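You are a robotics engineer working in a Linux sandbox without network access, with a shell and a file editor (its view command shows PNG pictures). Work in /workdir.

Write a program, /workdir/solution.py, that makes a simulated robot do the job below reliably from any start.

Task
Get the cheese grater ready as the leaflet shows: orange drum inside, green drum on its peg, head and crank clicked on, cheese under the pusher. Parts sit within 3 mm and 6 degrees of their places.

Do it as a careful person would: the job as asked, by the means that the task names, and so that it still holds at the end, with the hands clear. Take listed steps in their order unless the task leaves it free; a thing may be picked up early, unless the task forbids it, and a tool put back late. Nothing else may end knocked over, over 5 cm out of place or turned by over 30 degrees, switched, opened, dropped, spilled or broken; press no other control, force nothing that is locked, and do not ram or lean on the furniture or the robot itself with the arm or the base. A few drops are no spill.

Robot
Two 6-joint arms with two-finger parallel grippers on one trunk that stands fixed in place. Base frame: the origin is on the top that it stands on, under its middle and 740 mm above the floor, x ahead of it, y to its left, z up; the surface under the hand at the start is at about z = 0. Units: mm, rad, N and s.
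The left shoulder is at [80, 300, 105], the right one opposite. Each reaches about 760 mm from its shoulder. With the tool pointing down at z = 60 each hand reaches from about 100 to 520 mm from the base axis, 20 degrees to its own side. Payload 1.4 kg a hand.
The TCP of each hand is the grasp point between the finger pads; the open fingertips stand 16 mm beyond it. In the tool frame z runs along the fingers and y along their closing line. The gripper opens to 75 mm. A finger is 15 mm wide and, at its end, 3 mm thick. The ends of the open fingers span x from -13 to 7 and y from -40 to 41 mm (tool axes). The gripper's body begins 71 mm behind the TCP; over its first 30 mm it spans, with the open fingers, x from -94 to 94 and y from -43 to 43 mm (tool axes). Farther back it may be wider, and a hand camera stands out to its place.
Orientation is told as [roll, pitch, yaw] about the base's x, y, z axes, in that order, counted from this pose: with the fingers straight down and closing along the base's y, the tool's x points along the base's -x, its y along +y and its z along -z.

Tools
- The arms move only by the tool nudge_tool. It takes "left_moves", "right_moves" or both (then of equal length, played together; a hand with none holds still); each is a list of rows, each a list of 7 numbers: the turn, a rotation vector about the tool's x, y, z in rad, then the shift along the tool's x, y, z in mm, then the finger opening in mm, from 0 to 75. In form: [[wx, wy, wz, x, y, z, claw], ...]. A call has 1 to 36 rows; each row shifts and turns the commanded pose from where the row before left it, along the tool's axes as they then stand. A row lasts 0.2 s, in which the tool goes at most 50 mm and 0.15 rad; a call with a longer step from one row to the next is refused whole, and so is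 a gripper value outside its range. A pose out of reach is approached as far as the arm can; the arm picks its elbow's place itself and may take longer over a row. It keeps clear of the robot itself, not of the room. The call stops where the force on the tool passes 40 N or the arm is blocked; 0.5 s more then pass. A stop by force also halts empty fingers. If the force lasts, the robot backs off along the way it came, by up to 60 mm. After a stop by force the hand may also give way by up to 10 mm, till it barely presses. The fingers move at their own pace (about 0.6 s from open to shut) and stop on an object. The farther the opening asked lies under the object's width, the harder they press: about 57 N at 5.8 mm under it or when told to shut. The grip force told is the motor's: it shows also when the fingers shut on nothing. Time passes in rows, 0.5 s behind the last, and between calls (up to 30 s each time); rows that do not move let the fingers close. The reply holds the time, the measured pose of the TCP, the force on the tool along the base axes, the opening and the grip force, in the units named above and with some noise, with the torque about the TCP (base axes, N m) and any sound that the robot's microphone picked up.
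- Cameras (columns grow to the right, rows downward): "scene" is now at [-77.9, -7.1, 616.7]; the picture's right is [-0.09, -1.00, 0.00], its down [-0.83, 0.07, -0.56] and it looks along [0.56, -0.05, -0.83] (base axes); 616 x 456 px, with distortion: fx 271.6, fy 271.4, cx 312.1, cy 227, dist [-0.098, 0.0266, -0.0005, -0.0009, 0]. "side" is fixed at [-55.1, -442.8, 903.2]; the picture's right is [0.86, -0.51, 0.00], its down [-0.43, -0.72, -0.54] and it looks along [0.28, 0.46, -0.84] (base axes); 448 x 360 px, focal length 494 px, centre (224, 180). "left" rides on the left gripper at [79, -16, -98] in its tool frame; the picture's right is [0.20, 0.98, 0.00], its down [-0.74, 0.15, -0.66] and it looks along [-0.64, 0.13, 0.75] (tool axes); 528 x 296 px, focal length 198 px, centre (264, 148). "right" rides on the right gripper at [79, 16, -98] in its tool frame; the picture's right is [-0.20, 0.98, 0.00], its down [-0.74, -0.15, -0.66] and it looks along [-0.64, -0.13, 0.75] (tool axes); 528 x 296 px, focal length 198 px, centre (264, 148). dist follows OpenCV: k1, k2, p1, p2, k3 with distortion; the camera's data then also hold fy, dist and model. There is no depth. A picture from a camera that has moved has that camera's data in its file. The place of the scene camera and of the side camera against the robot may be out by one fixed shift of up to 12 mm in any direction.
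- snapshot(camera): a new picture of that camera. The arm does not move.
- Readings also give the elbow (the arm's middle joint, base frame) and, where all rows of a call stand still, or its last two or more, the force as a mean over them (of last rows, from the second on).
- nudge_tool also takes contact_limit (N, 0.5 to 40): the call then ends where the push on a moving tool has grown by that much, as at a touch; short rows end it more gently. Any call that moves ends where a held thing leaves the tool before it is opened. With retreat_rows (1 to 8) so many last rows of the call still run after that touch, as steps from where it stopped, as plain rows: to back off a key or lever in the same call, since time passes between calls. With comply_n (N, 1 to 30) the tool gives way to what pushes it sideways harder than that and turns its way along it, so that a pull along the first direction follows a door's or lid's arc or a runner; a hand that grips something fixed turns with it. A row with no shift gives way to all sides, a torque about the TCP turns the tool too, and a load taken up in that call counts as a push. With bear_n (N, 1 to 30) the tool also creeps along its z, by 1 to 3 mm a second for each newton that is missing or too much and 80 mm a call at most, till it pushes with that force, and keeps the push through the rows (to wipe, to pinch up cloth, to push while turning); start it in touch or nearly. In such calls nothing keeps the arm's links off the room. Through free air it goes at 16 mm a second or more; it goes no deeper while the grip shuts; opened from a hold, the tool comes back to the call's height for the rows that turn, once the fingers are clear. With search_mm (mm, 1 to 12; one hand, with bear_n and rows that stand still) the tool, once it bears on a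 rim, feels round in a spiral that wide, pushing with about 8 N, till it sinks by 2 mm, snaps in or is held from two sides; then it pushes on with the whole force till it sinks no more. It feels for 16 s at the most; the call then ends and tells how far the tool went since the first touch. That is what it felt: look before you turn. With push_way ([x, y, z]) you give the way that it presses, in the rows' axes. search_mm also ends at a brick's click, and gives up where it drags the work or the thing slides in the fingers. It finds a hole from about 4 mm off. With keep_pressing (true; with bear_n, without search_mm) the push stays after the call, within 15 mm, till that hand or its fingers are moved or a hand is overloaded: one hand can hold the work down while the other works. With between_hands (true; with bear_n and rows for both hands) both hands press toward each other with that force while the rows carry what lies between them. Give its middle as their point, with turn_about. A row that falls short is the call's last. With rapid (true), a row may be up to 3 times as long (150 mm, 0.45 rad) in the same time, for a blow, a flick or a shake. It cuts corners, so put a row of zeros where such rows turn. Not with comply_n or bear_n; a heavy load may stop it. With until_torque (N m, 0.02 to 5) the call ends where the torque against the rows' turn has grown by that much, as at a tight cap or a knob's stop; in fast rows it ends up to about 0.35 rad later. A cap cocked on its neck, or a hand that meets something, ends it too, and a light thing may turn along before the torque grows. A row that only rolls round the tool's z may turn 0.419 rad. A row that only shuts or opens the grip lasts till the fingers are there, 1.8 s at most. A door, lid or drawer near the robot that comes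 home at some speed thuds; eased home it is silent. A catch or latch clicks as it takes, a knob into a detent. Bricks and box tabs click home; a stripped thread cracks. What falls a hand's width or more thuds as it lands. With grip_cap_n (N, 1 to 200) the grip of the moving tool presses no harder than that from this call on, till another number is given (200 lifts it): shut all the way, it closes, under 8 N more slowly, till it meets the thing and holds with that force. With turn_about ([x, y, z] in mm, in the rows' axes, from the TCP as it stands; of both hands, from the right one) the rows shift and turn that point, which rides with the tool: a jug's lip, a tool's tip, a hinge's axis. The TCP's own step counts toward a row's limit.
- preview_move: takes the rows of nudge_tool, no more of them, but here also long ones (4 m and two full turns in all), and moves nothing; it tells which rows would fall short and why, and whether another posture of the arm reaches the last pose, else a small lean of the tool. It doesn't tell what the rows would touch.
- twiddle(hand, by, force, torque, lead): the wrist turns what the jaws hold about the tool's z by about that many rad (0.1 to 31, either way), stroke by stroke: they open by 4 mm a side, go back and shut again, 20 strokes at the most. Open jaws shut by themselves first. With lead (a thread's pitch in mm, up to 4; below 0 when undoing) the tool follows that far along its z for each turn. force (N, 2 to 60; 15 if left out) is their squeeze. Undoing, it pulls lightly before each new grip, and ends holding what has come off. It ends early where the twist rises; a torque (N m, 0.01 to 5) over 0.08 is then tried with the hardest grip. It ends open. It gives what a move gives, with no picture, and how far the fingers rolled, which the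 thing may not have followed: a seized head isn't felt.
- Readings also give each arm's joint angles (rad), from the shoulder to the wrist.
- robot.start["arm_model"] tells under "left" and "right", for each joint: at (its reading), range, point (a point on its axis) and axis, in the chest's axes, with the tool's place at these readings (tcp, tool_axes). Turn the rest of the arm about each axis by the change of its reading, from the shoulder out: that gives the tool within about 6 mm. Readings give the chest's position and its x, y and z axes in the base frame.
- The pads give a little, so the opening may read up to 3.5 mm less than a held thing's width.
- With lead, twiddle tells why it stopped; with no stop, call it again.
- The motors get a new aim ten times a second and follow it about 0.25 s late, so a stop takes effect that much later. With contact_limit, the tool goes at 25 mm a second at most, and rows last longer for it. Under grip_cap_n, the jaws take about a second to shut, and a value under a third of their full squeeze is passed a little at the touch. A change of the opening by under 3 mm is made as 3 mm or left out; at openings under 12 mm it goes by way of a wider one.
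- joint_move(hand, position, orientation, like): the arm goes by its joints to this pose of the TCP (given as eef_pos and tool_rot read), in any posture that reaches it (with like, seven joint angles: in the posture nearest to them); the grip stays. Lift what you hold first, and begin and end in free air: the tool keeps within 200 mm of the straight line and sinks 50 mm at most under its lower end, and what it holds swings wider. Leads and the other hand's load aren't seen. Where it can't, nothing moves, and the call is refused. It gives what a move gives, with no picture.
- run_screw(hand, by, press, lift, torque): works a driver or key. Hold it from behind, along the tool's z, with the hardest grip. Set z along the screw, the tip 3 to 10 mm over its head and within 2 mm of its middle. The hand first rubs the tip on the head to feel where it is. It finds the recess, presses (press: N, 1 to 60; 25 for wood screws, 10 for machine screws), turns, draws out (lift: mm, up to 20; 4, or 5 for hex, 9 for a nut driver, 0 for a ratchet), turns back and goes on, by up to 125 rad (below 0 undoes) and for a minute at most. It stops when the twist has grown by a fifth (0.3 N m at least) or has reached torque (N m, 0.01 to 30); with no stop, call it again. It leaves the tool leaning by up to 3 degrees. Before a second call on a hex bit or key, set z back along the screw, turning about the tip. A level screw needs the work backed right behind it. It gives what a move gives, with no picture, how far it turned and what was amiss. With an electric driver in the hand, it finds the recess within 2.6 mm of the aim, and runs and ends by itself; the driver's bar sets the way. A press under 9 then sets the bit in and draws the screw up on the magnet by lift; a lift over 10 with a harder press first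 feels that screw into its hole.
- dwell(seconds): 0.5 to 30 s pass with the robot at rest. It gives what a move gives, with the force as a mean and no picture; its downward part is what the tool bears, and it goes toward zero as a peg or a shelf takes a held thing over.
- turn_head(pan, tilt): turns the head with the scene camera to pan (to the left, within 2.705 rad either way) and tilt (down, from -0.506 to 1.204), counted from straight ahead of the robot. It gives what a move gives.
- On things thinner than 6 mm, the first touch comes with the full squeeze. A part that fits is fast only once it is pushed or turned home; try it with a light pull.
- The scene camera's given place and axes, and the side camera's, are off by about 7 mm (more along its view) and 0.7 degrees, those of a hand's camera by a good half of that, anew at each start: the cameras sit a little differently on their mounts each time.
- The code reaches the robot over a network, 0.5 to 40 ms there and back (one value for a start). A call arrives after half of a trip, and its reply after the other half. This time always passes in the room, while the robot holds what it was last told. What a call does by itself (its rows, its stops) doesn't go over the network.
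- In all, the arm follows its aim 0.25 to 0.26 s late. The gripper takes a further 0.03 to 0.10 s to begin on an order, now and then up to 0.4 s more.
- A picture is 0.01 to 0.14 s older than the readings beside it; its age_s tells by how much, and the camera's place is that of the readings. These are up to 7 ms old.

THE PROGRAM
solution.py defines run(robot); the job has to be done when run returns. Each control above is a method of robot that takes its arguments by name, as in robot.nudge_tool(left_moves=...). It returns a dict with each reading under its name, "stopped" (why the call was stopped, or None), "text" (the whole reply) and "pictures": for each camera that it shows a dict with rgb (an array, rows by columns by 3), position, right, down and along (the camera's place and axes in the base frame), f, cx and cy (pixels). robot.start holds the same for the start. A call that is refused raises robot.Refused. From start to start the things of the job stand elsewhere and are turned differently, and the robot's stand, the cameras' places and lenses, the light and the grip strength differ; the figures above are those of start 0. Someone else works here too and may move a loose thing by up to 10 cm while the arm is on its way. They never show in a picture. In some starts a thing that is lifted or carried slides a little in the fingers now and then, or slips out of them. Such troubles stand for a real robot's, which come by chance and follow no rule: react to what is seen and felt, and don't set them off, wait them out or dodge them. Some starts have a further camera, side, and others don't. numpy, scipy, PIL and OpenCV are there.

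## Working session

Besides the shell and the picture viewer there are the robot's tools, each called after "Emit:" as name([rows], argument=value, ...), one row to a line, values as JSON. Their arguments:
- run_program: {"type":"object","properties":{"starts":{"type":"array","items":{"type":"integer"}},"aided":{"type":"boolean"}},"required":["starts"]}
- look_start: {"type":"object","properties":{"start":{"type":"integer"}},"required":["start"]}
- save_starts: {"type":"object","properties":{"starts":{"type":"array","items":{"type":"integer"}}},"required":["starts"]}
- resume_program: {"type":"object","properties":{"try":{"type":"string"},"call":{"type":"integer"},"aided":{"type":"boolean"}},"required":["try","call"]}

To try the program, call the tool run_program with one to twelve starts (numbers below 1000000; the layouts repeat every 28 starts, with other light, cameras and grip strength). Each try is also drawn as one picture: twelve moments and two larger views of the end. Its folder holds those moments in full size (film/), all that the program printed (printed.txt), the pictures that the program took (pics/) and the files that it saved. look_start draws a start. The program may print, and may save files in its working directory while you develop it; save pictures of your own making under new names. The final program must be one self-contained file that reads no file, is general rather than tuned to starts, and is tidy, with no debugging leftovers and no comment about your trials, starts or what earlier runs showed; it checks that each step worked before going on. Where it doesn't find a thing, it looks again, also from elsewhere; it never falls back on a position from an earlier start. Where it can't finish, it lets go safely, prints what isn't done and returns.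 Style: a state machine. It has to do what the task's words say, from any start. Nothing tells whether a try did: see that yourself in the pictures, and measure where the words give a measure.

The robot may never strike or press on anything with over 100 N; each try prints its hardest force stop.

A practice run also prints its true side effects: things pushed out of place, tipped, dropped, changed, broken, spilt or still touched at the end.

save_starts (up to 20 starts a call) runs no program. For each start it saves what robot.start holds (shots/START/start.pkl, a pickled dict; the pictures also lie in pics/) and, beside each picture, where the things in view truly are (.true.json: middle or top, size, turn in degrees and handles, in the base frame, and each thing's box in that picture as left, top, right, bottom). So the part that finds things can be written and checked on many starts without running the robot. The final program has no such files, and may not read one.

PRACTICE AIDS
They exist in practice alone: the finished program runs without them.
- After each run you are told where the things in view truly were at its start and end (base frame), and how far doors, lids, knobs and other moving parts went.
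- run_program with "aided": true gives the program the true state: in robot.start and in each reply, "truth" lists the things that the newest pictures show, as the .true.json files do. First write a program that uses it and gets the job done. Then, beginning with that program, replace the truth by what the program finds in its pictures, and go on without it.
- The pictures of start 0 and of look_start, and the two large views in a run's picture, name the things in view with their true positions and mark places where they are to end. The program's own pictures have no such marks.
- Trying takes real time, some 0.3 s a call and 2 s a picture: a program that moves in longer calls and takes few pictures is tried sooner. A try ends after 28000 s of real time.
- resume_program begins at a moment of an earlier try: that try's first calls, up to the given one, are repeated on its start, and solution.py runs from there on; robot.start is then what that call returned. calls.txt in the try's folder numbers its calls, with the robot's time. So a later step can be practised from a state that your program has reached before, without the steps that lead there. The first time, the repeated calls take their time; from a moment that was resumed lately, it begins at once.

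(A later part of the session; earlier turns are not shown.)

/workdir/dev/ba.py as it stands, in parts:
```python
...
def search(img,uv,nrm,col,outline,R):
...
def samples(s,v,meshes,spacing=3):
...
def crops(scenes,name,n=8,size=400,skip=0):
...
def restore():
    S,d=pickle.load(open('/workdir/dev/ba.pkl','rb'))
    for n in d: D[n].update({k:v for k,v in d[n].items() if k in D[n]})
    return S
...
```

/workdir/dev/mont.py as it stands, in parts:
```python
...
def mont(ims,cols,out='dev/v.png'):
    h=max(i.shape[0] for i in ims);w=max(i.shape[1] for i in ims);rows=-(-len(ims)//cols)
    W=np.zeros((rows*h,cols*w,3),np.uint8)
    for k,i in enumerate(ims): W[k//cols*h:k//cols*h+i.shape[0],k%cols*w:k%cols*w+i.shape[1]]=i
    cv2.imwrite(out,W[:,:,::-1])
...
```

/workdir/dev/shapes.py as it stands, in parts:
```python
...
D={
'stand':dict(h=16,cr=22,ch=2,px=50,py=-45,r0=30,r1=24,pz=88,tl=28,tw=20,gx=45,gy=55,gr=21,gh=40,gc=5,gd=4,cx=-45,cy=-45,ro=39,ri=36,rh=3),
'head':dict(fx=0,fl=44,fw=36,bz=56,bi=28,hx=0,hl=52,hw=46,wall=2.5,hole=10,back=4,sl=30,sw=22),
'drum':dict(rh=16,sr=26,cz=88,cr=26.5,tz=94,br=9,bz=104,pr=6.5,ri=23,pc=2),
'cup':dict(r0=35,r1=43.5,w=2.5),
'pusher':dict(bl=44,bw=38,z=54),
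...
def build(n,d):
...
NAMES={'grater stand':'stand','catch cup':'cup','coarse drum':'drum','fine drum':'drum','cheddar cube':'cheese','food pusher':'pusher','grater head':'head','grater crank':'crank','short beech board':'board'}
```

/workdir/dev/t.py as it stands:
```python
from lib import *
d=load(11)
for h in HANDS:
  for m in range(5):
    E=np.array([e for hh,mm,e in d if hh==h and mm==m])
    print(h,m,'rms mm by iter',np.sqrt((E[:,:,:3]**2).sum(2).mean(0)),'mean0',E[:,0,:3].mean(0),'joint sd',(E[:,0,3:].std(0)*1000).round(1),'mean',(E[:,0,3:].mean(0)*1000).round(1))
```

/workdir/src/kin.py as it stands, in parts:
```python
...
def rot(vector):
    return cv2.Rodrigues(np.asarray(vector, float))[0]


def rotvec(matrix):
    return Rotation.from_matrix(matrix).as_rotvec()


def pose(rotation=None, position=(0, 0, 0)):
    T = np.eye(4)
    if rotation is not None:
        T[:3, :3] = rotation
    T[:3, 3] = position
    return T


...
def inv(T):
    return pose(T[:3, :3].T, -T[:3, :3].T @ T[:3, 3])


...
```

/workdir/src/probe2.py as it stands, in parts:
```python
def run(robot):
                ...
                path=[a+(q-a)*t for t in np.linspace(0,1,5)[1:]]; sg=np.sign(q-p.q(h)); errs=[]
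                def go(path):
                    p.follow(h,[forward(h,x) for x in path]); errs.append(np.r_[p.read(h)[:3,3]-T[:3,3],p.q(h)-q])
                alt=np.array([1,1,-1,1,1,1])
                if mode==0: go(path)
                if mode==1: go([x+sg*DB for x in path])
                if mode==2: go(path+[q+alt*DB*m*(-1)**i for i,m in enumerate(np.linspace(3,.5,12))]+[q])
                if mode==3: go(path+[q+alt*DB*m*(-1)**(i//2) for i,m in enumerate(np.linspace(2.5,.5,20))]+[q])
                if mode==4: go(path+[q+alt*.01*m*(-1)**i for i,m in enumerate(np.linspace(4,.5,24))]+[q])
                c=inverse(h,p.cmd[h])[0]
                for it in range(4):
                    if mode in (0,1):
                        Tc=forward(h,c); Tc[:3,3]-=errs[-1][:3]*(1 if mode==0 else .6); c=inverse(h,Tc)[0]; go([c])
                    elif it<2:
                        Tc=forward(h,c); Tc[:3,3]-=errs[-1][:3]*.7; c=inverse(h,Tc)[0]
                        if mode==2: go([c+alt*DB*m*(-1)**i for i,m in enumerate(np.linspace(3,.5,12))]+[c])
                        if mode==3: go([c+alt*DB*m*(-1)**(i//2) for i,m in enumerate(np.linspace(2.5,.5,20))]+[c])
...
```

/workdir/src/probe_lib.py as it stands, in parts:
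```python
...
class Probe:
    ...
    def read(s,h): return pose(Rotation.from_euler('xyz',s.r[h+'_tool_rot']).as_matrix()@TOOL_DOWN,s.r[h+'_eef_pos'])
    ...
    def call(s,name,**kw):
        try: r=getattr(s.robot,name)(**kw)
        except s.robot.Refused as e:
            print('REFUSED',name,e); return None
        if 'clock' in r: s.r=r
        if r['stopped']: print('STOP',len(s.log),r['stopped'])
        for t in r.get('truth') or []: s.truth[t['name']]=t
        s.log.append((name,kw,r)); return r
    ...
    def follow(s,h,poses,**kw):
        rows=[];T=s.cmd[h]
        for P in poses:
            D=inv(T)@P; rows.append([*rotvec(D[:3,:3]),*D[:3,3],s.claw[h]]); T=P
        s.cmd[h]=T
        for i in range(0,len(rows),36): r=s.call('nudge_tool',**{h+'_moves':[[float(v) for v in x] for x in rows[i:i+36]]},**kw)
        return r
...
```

```bash
cd /workdir && python3 - <<'E'
s=open('src/probe_lib.py').read()
s=s.replace("""            D=inv(T)@P; rows.append([*rotvec(D[:3,:3]),*D[:3,3],s.claw[h]]); T=P
""","""            D=inv(T)@P; w=rotvec(D[:3,:3]); n=int(max(np.linalg.norm(w)/.145,np.linalg.norm(D[:3,3])/48))+1; A=T
            for t in np.linspace(0,1,n+1)[1:]:
                B=A@pose(rot(w*t),D[:3,3]*t); E=inv(T)@B; rows.append([*rotvec(E[:3,:3]),*E[:3,3],s.claw[h]]); T=B
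""").replace("print('REFUSED',name,e); return None","print('REFUSED',name,e); raise")
open('src/probe_lib.py','w').write(s)
E
sed -i 's/alt\*.01\*m\*(-1)\*\*i for i,m in enumerate(np.linspace(4,.5,24))/alt*.01*m*(-1)**i for i,m in enumerate(np.linspace(2.8,.5,24))/' src/probe2.py
cat src/kin.py src/probe_lib.py src/probe2.py > solution.py; sed -i "s/^        D=inv(s.cmd\[h\])@s.read(h); print.*/        pass/; s/^        print('pic'.*/        pass/; s/^    print('cands'.*/    pass/" solution.py
```

```text
(no output)
```

Emit:
run_program(starts=[18], aided=true)

```text
start 18: the program ran to its end; ended at 623 s after 234 calls; force stops 0; side effects: none; picture: runs/012_start18/film.png
truly, at the start (base frame, mm): grater stand middle [277.0, -169.0, 66.0], turned -90.0 degrees; catch cup middle [352.0, 21.0, 41.0], turned 148.0 degrees; coarse drum middle [295.0, 202.0, 73.0], turned -37.0 degrees; fine drum middle [449.0, -280.0, 73.0], turned 85.0 degrees; cheddar cube middle [326.0, -322.0, 30.0], turned 147.0 degrees; food pusher middle [446.0, 140.0, 44.0], turned 60.0 degrees; grater head middle [203.0, 61.0, 83.0], turned 57.0 degrees; grater crank middle [251.0, -359.0, 35.0], turned 50.0 degrees; short beech board middle [335.0, -125.0, 6.0], turned -90.0 degrees; cheese grater leaflet middle [598.0, -95.0, 133.0], turned -91.0 degrees
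truly, at the end (base frame, mm): grater stand middle [277.0, -169.0, 66.0], turned -90.0 degrees; catch cup middle [352.0, 21.0, 41.0], turned 148.0 degrees; coarse drum middle [295.0, 202.0, 73.0], turned -37.0 degrees; fine drum middle [449.0, -280.0, 73.0], turned 85.0 degrees; cheddar cube middle [326.0, -322.0, 30.0], turned 147.0 degrees; food pusher middle [446.0, 140.0, 44.0], turned 60.0 degrees; grater head middle [203.0, 61.0, 83.0], turned 57.0 degrees; grater crank middle [251.0, -359.0, 35.0], turned 50.0 degrees; cheese grater leaflet middle [598.0, -95.0, 133.0], turned -91.0 degrees; short beech board middle [335.0, -125.0, 6.0], turned -90.0 degrees
```

```bash
cd /workdir; sed -i 's/load(11)/load(12)/' dev/t.py; python3 dev/t.py
```

```text
left 0 rms mm by iter [6.22 3.43 2.39 2.03 1.87] mean0 [ 1.12  0.18 -4.53] joint sd [ 3.9  5.3  4.  11.6  8.8  9.3] mean [  0.2  -4.8  24.4 -17.2   3.9   2.5]
left 1 rms mm by iter [3.75 2.21 1.73 1.77 1.48] mean0 [ 0.21 -0.03 -2.69] joint sd [ 2.8  7.9 18.3 10.5  4.5  3.2] mean [ -0.2 -14.2  33.8 -26.8   0.    3.7]
left 2 rms mm by iter [3.69 1.48 1.57] mean0 [ 0.21 -0.21 -3.22] joint sd [ 1.5 10.4 18.9 13.   2.1  1.3] mean [ -0.5 -12.1  32.1 -24.6   0.    2. ]
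left 3 rms mm by iter [3.41 1.79 2.26] mean0 [ 0.69  0.48 -2.82] joint sd [ 1.   9.4 19.1 13.4  1.6  1.8] mean [  1.9 -11.6  29.8 -22.5  -1.4   1.3]
left 4 rms mm by iter [3.88 2.33 1.77] mean0 [ 0.21  0.21 -3.15] joint sd [ 3.4 15.3 24.1 15.4  4.7  5.6] mean [  1.4 -18.9  46.2 -33.6  -3.3   1. ]
right 0 rms mm by iter [4.05 1.9  2.28 1.25 0.73] mean0 [ 0.84 -0.97 -2.06] joint sd [ 7.  12.3 12.5 10.4 10.9  7.5] mean [-2.6  8.3 -4.6  7.5  0.2  5.5]
right 1 rms mm by iter [2.89 1.79 1.08 1.03 0.93] mean0 [-0.31 -0.5   0.45] joint sd [3.2 5.4 6.7 3.5 3.1 2.1] mean [ -2.4   5.6 -10.5  12.7   2.9   6. ]
right 2 rms mm by iter [2.04 1.74 1.29] mean0 [ 0.1  -0.43 -0.11] joint sd [ 2.8  6.9  9.8 10.3  2.9  5.2] mean [-1.6  6.9 -9.5 10.7  0.3  3.4]
right 3 rms mm by iter [2.22 1.49 1.32] mean0 [ 0.35 -0.44 -0.64] joint sd [4.2 3.5 7.3 5.3 3.3 5.2] mean [-1.1  7.2 -8.9  9.8  1.   3.8]
right 4 rms mm by iter [1.65 1.69 1.28] mean0 [ 0.57 -0.48 -0.39] joint sd [3.6 4.2 6.8 7.  1.4 7.3] mean [ -1.8   9.  -11.1  11.9   2.    5.4]
```

```bash
cd /workdir
cat > dev/t.py <<'E'
from ba import *
S=restore()
def add(s,n,c,yaw,opts):
    m=build(n,D[n]); best=None; meshes={k:build(k,D.get(k,{})) for k in set(NAMES.values())}
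    for R in opts:
        R=rot(Z*math.radians(yaw))@R; T=pose(R,c-R@m.centre); s.objs.append(dict(n=n,T=T,T0=T.copy(),green=False,flat=False)); sc=[]
        for v in s.views:
            for q in samples(s,v,meshes):
                if q['j']==len(s.objs)-1: r,w=search(v['rgb'].astype(np.float32),q['uv'],q['n'],q['col'],q['o'],3); sc.append(w*(abs(r)<2))
        sc=np.concatenate(sc).mean(); o=s.objs.pop(); print(n,sc)
        if best is None or sc>best[0]: best=sc,o
    s.objs.append(best[1])
r=math.radians
add(S[3],'head',np.array([352,384,43]),37,[rot(Z*a*math.pi/2)@rot(Y*k*math.pi/2) for k in(1,-1) for a in np.arange(0,4,.5)])
add(S[2],'drum',np.array([560,329,28]),-78,[rot(X*r(91)),rot(-X*r(91))])
mont(crops(S,'head',8)+crops(S,'drum',2)+crops(S,'cup',2)+crops(S,'pusher',2)+crops(S,'crank',2),4)
E
export OMP_NUM_THREADS=1; python3 dev/t.py | tr '\n' ' ' | cut -c1-600
```

```text
head 0.34007838806093 head 0.668567006109574 head 0.3253996170611853 head 0.2576069510677427 head 0.29185957887382363 head 0.5163146777305193 head 0.2881161166721357 head 0.2700081593613457 head 0.2993294779719046 head 0.47671655259197576 head 0.2924318913222422 head 0.2895532399738439 head 0.33076372924566666 head 0.5601111306592231 head 0.33055430365789357 head 0.2780437328145577 drum 0.2083281725724341 drum 0.40413887454725494 
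```

View /workdir/dev/v.png

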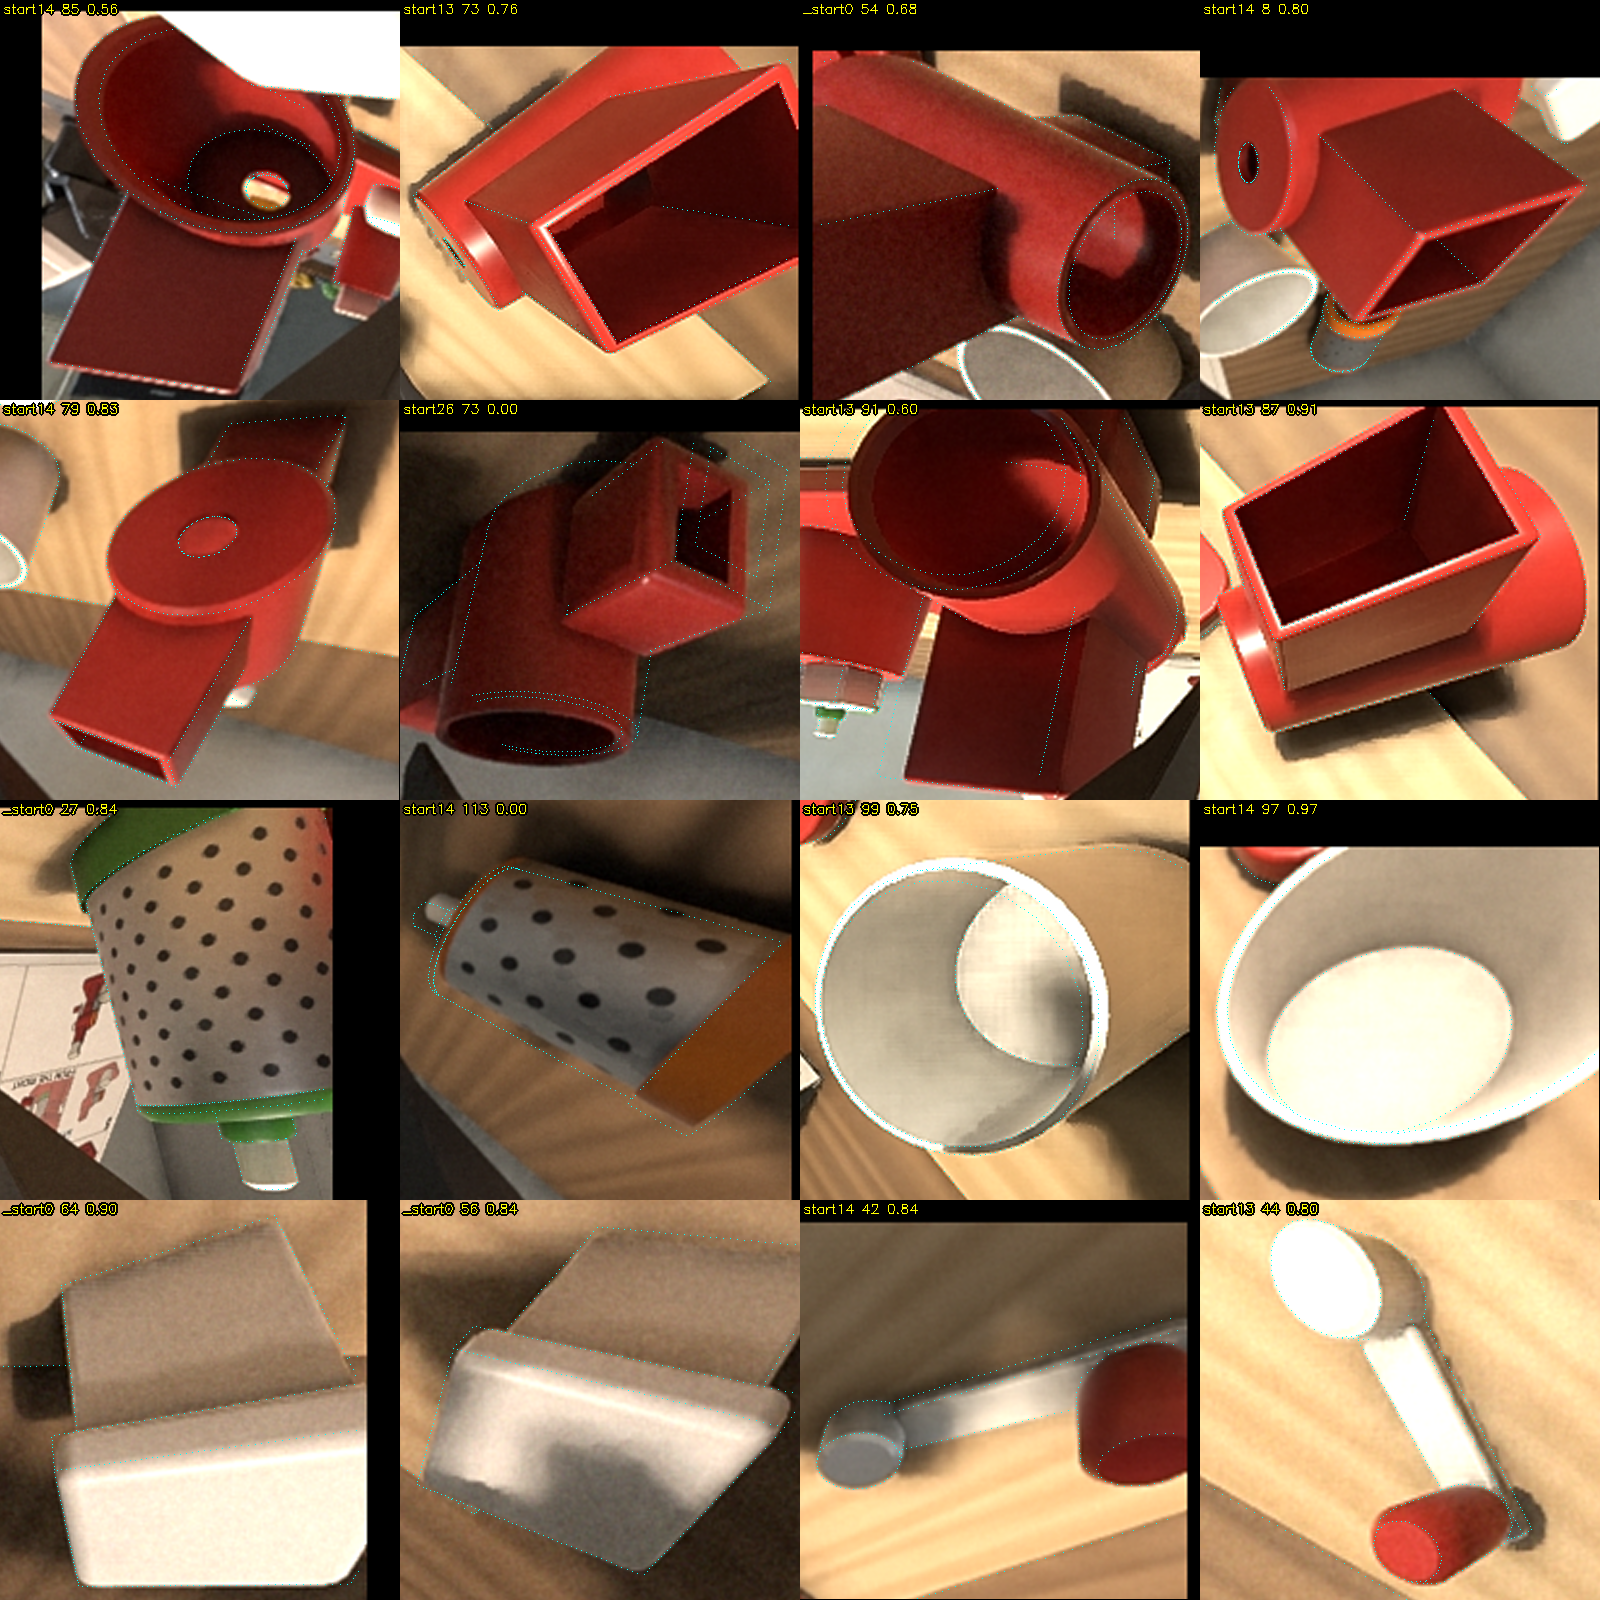

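```bash
cd /workdir && ls -la . src dev runs && cat src/kin.py src/mesh.py
```

```text
.:
total 52
drwxr-xr-x  8 agent agent  4096 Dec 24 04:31 .
drwxr-xr-x 22 root  root   4096 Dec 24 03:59 ..
drwxr-xr-x  2 agent agent  4096 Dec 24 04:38 dev
drwxr-xr-x  2 agent agent  4096 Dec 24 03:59 pics
drwxr-xr-x 15 agent agent  4096 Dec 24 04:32 runs
drwxr-xr-x 30 agent agent  4096 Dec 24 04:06 shots
-rw-r--r--  1 agent agent 13064 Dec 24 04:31 solution.py
drwxr-xr-x  2 agent agent  4096 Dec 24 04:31 src
drwxr-xr-x  3 agent agent  4096 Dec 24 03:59 start0

dev:
total 92476
drwxr-xr-x 2 agent agent     4096 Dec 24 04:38 .
drwxr-xr-x 8 agent agent     4096 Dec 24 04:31 ..
-rw-r--r-- 1 agent agent  2795841 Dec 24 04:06 all0.png
-rw-r--r-- 1 agent agent  2754156 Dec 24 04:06 all1.png
-rw-r--r-- 1 agent agent     2991 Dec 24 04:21 ard.py
-rw-r--r-- 1 agent agent      683 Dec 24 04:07 armfit.py
-rw-r--r-- 1 agent agent 85731162 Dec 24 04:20 ba.pkl
-rw-r--r-- 1 agent agent     8821 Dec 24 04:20 ba.py
-rw-r--r-- 1 agent agent     4498 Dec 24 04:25 grip.py
-rw-r--r-- 1 agent agent      499 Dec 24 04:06 layouts.py
-rw-r--r-- 1 agent agent     1234 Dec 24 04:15 lib.py
-rw-r--r-- 1 agent agent     1348 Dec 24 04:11 mont.py
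-rw-r--r-- 1 agent agent      832 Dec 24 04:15 ov0.py
-rw-r--r-- 1 agent agent     2464 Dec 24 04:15 shapes.py
-rw-r--r-- 1 agent agent      962 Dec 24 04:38 t.py
-rw-r--r-- 1 agent agent  2886907 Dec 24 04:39 v.png
-rw-r--r-- 1 agent agent   455130 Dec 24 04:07 v2.png

runs:
total 60
drwxr-xr-x 15 agent agent 4096 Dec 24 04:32 .
drwxr-xr-x  8 agent agent 4096 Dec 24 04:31 ..
drwxr-xr-x  3 agent agent 4096 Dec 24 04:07 003_start20
drwxr-xr-x  4 agent agent 4096 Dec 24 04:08 004_start0
drwxr-xr-x  4 agent agent 4096 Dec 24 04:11 005_start0
drwxr-xr-x  4 agent agent 4096 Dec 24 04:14 006_start0
drwxr-xr-x  4 agent agent 4096 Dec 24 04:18 007_start13
drwxr-xr-x  4 agent agent 4096 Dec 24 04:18 007_start14
drwxr-xr-x  4 agent agent 4096 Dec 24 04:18 007_start26
drwxr-xr-x  4 agent agent 4096 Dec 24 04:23 008_start14
drwxr-xr-x  4 agent agent 4096 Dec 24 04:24 009_start10
drwxr-xr-x  4 agent agent 4096 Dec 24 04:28 010_start13
drwxr-xr-x  4 agent agent 4096 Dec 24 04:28 010_start18
drwxr-xr-x  4 agent agent 4096 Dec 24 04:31 011_start18
drwxr-xr-x  4 agent agent 4096 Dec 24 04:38 012_start18

src:
total 32
drwxr-xr-x 2 agent agent 4096 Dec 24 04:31 .
drwxr-xr-x 8 agent agent 4096 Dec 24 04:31 ..
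-rw-r--r-- 1 agent agent 3669 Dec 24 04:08 kin.py
-rw-r--r-- 1 agent agent 3763 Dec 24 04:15 mesh.py
-rw-r--r-- 1 agent agent 1239 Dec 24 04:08 probe1.py
-rw-r--r-- 1 agent agent 2187 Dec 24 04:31 probe2.py
-rw-r--r-- 1 agent agent 7352 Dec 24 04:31 probe_lib.py
import math
import time

import cv2
import numpy as np
from scipy.spatial.transform import Rotation

# ---------------------------------------------------------------- geometry

X, Y, Z = np.eye(3)
HANDS = ("left", "right")
TOOL_DOWN = np.diag([-1.0, 1.0, -1.0])


def unit(v):
    v = np.asarray(v, float)
    return v / (np.linalg.norm(v) + 1e-12)


def rot(vector):
    return cv2.Rodrigues(np.asarray(vector, float))[0]


def rotvec(matrix):
    return Rotation.from_matrix(matrix).as_rotvec()


def pose(rotation=None, position=(0, 0, 0)):
    T = np.eye(4)
    if rotation is not None:
        T[:3, :3] = rotation
    T[:3, 3] = position
    return T


def shift(x, y, z):
    return pose(None, (x, y, z))


def inv(T):
    return pose(T[:3, :3].T, -T[:3, :3].T @ T[:3, 3])


def apply(T, points):
    return np.asarray(points, float) @ T[:3, :3].T + T[:3, 3]


def frame(z, y):
    """Rotation whose z axis is z and whose y axis is as near y as can be."""
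    z = unit(z)
    x = unit(np.cross(y, z))
    return np.column_stack([x, np.cross(z, x), z])


def wrap(angle):
    return (angle + math.pi) % (2 * math.pi) - math.pi


# ---------------------------------------------------------------- arm kinematics

SIDE = {"left": 1.0, "right": -1.0}
UPPER_ARM, FOREARM, FOREARM_BEND = 264.0, math.hypot(245, 60), math.atan2(60, 245)
WRIST_LINK, TCP_FROM_WRIST = 74.0, np.array([44.0, 0.0, 166.3])
JOINT_LOW = {h: np.array([-3.019 if s > 0 else -2.583, -1.535, 0.30, -1.535, -1.535, -2.059]) for h, s in SIDE.items()}
JOINT_HIGH = {h: np.array([2.583 if s > 0 else 3.019, 2.059, 3.054, 1.535, 1.535, 2.059]) for h, s in SIDE.items()}


def joints_from_reading(hand, angles):
    s = SIDE[hand]
    return np.array([-s * angles[0], angles[1], angles[3], angles[4], s * (angles[5] - math.pi / 2), s * angles[6]])


def link_frames(hand, q):
    """Frames of turret, upper arm, forearm, wrist link, wrist housing and tool."""
    turret = pose(rot(Z * q[0]), (60, 300 * SIDE[hand], 105))
    upper = turret @ pose(rot(Y * q[1]), (20, 0, 0))
    fore = upper @ pose(rot(Y * (q[2] - math.pi / 2)), (0, 0, UPPER_ARM))
    link = fore @ pose(rot(Y * (q[3] - math.pi / 2)), (245, 0, 60))
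    housing = link @ pose(rot(X * q[4]), (0, 0, -WRIST_LINK))
    tool = housing @ pose(rot(Z * q[5]) @ TOOL_DOWN) @ pose(None, TCP_FROM_WRIST)
    return turret, upper, fore, link, housing, tool


def forward(hand, q):
    return link_frames(hand, q)[-1]


def inverse(hand, T):
    """Joint angles for a tool pose and their least distance from a joint's end (negative: out of reach)."""
    R = T[:3, :3]
    wrist = T[:3, 3] - R @ TCP_FROM_WRIST - (60, 300 * SIDE[hand], 105)
    best = None
    for way in (1, -1):
        yaw = math.atan2(way * wrist[1], way * wrist[0])
        M = rot(-Z * yaw) @ R @ TOOL_DOWN
        lean, pitch, roll = math.asin(max(-1, min(1, -M[1, 2]))), math.atan2(M[0, 2], M[2, 2]), math.atan2(M[1, 0], M[1, 1])
        r = way * math.hypot(wrist[0], wrist[1]) - 20 + WRIST_LINK * math.sin(pitch)
        z = wrist[2] + WRIST_LINK * math.cos(pitch)
        c = (r * r + z * z - UPPER_ARM ** 2 - FOREARM ** 2) / (2 * UPPER_ARM * FOREARM)
        bend = math.acos(max(-1, min(1, c)))
        shoulder = math.atan2(r, z) - math.atan2(FOREARM * math.sin(bend), UPPER_ARM + FOREARM * math.cos(bend))
        elbow = bend + FOREARM_BEND
        q = np.array([yaw, shoulder, elbow, wrap(pitch + math.pi - shoulder - elbow), lean, roll])
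        room = min((q - JOINT_LOW[hand]).min(), (JOINT_HIGH[hand] - q).min()) - max(0, abs(c) - 1)
        if best is None or room > best[1]:
            best = q, room
        if room > 0:
            break
    return best


# ---------------------------------------------------------------- shapes

RED, GREEN, ORANGE, YELLOW, WHITE, STEEL, WOOD, BLACK = range(8)


def circle(radius, z, n=24):
    a = np.arange(n) * 2 * math.pi / n
    return np.column_stack([radius * np.cos(a), radius * np.sin(a), np.full(n, z)])


def rectangle(length, width, z, corner=0.0, n=1):
    points = []
    for k, (sx, sy) in enumerate(((1, 1), (-1, 1), (-1, -1), (1, -1))):
        for a in (k + np.linspace(0, 1, n)) * math.pi / 2:
            points.append((sx * (length / 2 - corner) + corner * math.cos(a),
                           sy * (width / 2 - corner) + corner * math.sin(a), z))
    return np.array(points)


def lathe(profile, colour, T=np.eye(4), n=24):
    return [apply(T, circle(r, z, n)) for r, z in profile], colour


def stack(profile, colour, T=np.eye(4), corner=0.0, n=1):
    return [apply(T, rectangle(a, b, z, corner, n)) for a, b, z in profile], colour


class Mesh:
    """Closed solids, each lofted through a list of rings, with the edges that can show in a picture."""

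    def __init__(self, solids):
        vertices, faces, colours = [], [], []
        for rings, colour in solids:
            n, first = len(rings[0]), len(vertices)
            bands = colour if isinstance(colour, list) else [colour] * (len(rings) - 1)
            vertices += list(np.concatenate(rings))
            for k, band in enumerate(bands):
                for i in range(n):
                    a, b = first + k * n + i, first + k * n + (i + 1) % n
                    faces += [(a, b, b + n), (a, b + n, a + n)]
                    colours += [band, band]
            last = len(vertices) - n
            for i in range(1, n - 1):
                faces += [(first, first + i + 1, first + i), (last, last + i, last + i + 1)]
                colours += [bands[0], bands[-1]]
        self.vertices, self.faces, self.colours = np.array(vertices), np.array(faces), np.array(colours)
        corners = self.vertices[self.faces]
        cross = np.cross(corners[:, 1] - corners[:, 0], corners[:, 2] - corners[:, 0])
        self.areas = np.linalg.norm(cross, axis=1) / 2
        self.normals = cross / (2 * self.areas[:, None] + 1e-9)
        self.offsets = (self.normals * corners[:, 0]).sum(1)
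        owner = {(f[i], f[(i + 1) % 3]): k for k, f in enumerate(faces) for i in range(3)}
        edges = np.array([(a, b, k, owner[b, a]) for (a, b), k in owner.items() if a < b])
        bend = (self.normals[edges[:, 2]] * self.normals[edges[:, 3]]).sum(1)
        painted = self.colours[edges[:, 2]] != self.colours[edges[:, 3]]
        keep = (bend < 0.999) | painted
        self.edges, self.sharp = edges[keep], ((bend < 0.5) | painted)[keep]
        self.centre = (self.vertices.min(0) + self.vertices.max(0)) / 2
        self.radius = np.linalg.norm(self.vertices - self.centre, axis=1).max()

    def facing(self, eye):
        return self.normals @ eye > self.offsets

    def edge_samples(self, eye, spacing):
        """Points along the outlines and creases seen from eye: vertex pairs, share of the way, face, is-outline."""
        front = self.facing(eye)
        f0, f1 = front[self.edges[:, 2]], front[self.edges[:, 3]]
        use = (f0 != f1) | (f0 & self.sharp)
        edges = np.where(f0[use, None], self.edges[use], self.edges[use][:, [1, 0, 3, 2]])
        a, b = self.vertices[edges[:, 0]] - eye, self.vertices[edges[:, 1]] - eye
        arcs = np.arctan2(np.linalg.norm(np.cross(a, b), axis=1), (a * b).sum(1)) + 1e-9
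        ends = np.cumsum(arcs)
        marks = np.arange(spacing / 2, ends[-1], spacing) if len(ends) else np.zeros(0)
        k = np.searchsorted(ends, marks)
        return edges[k, :2], 1 - (ends[k] - marks) / arcs[k], edges[k, 2], (f0 != f1)[use][k]
```

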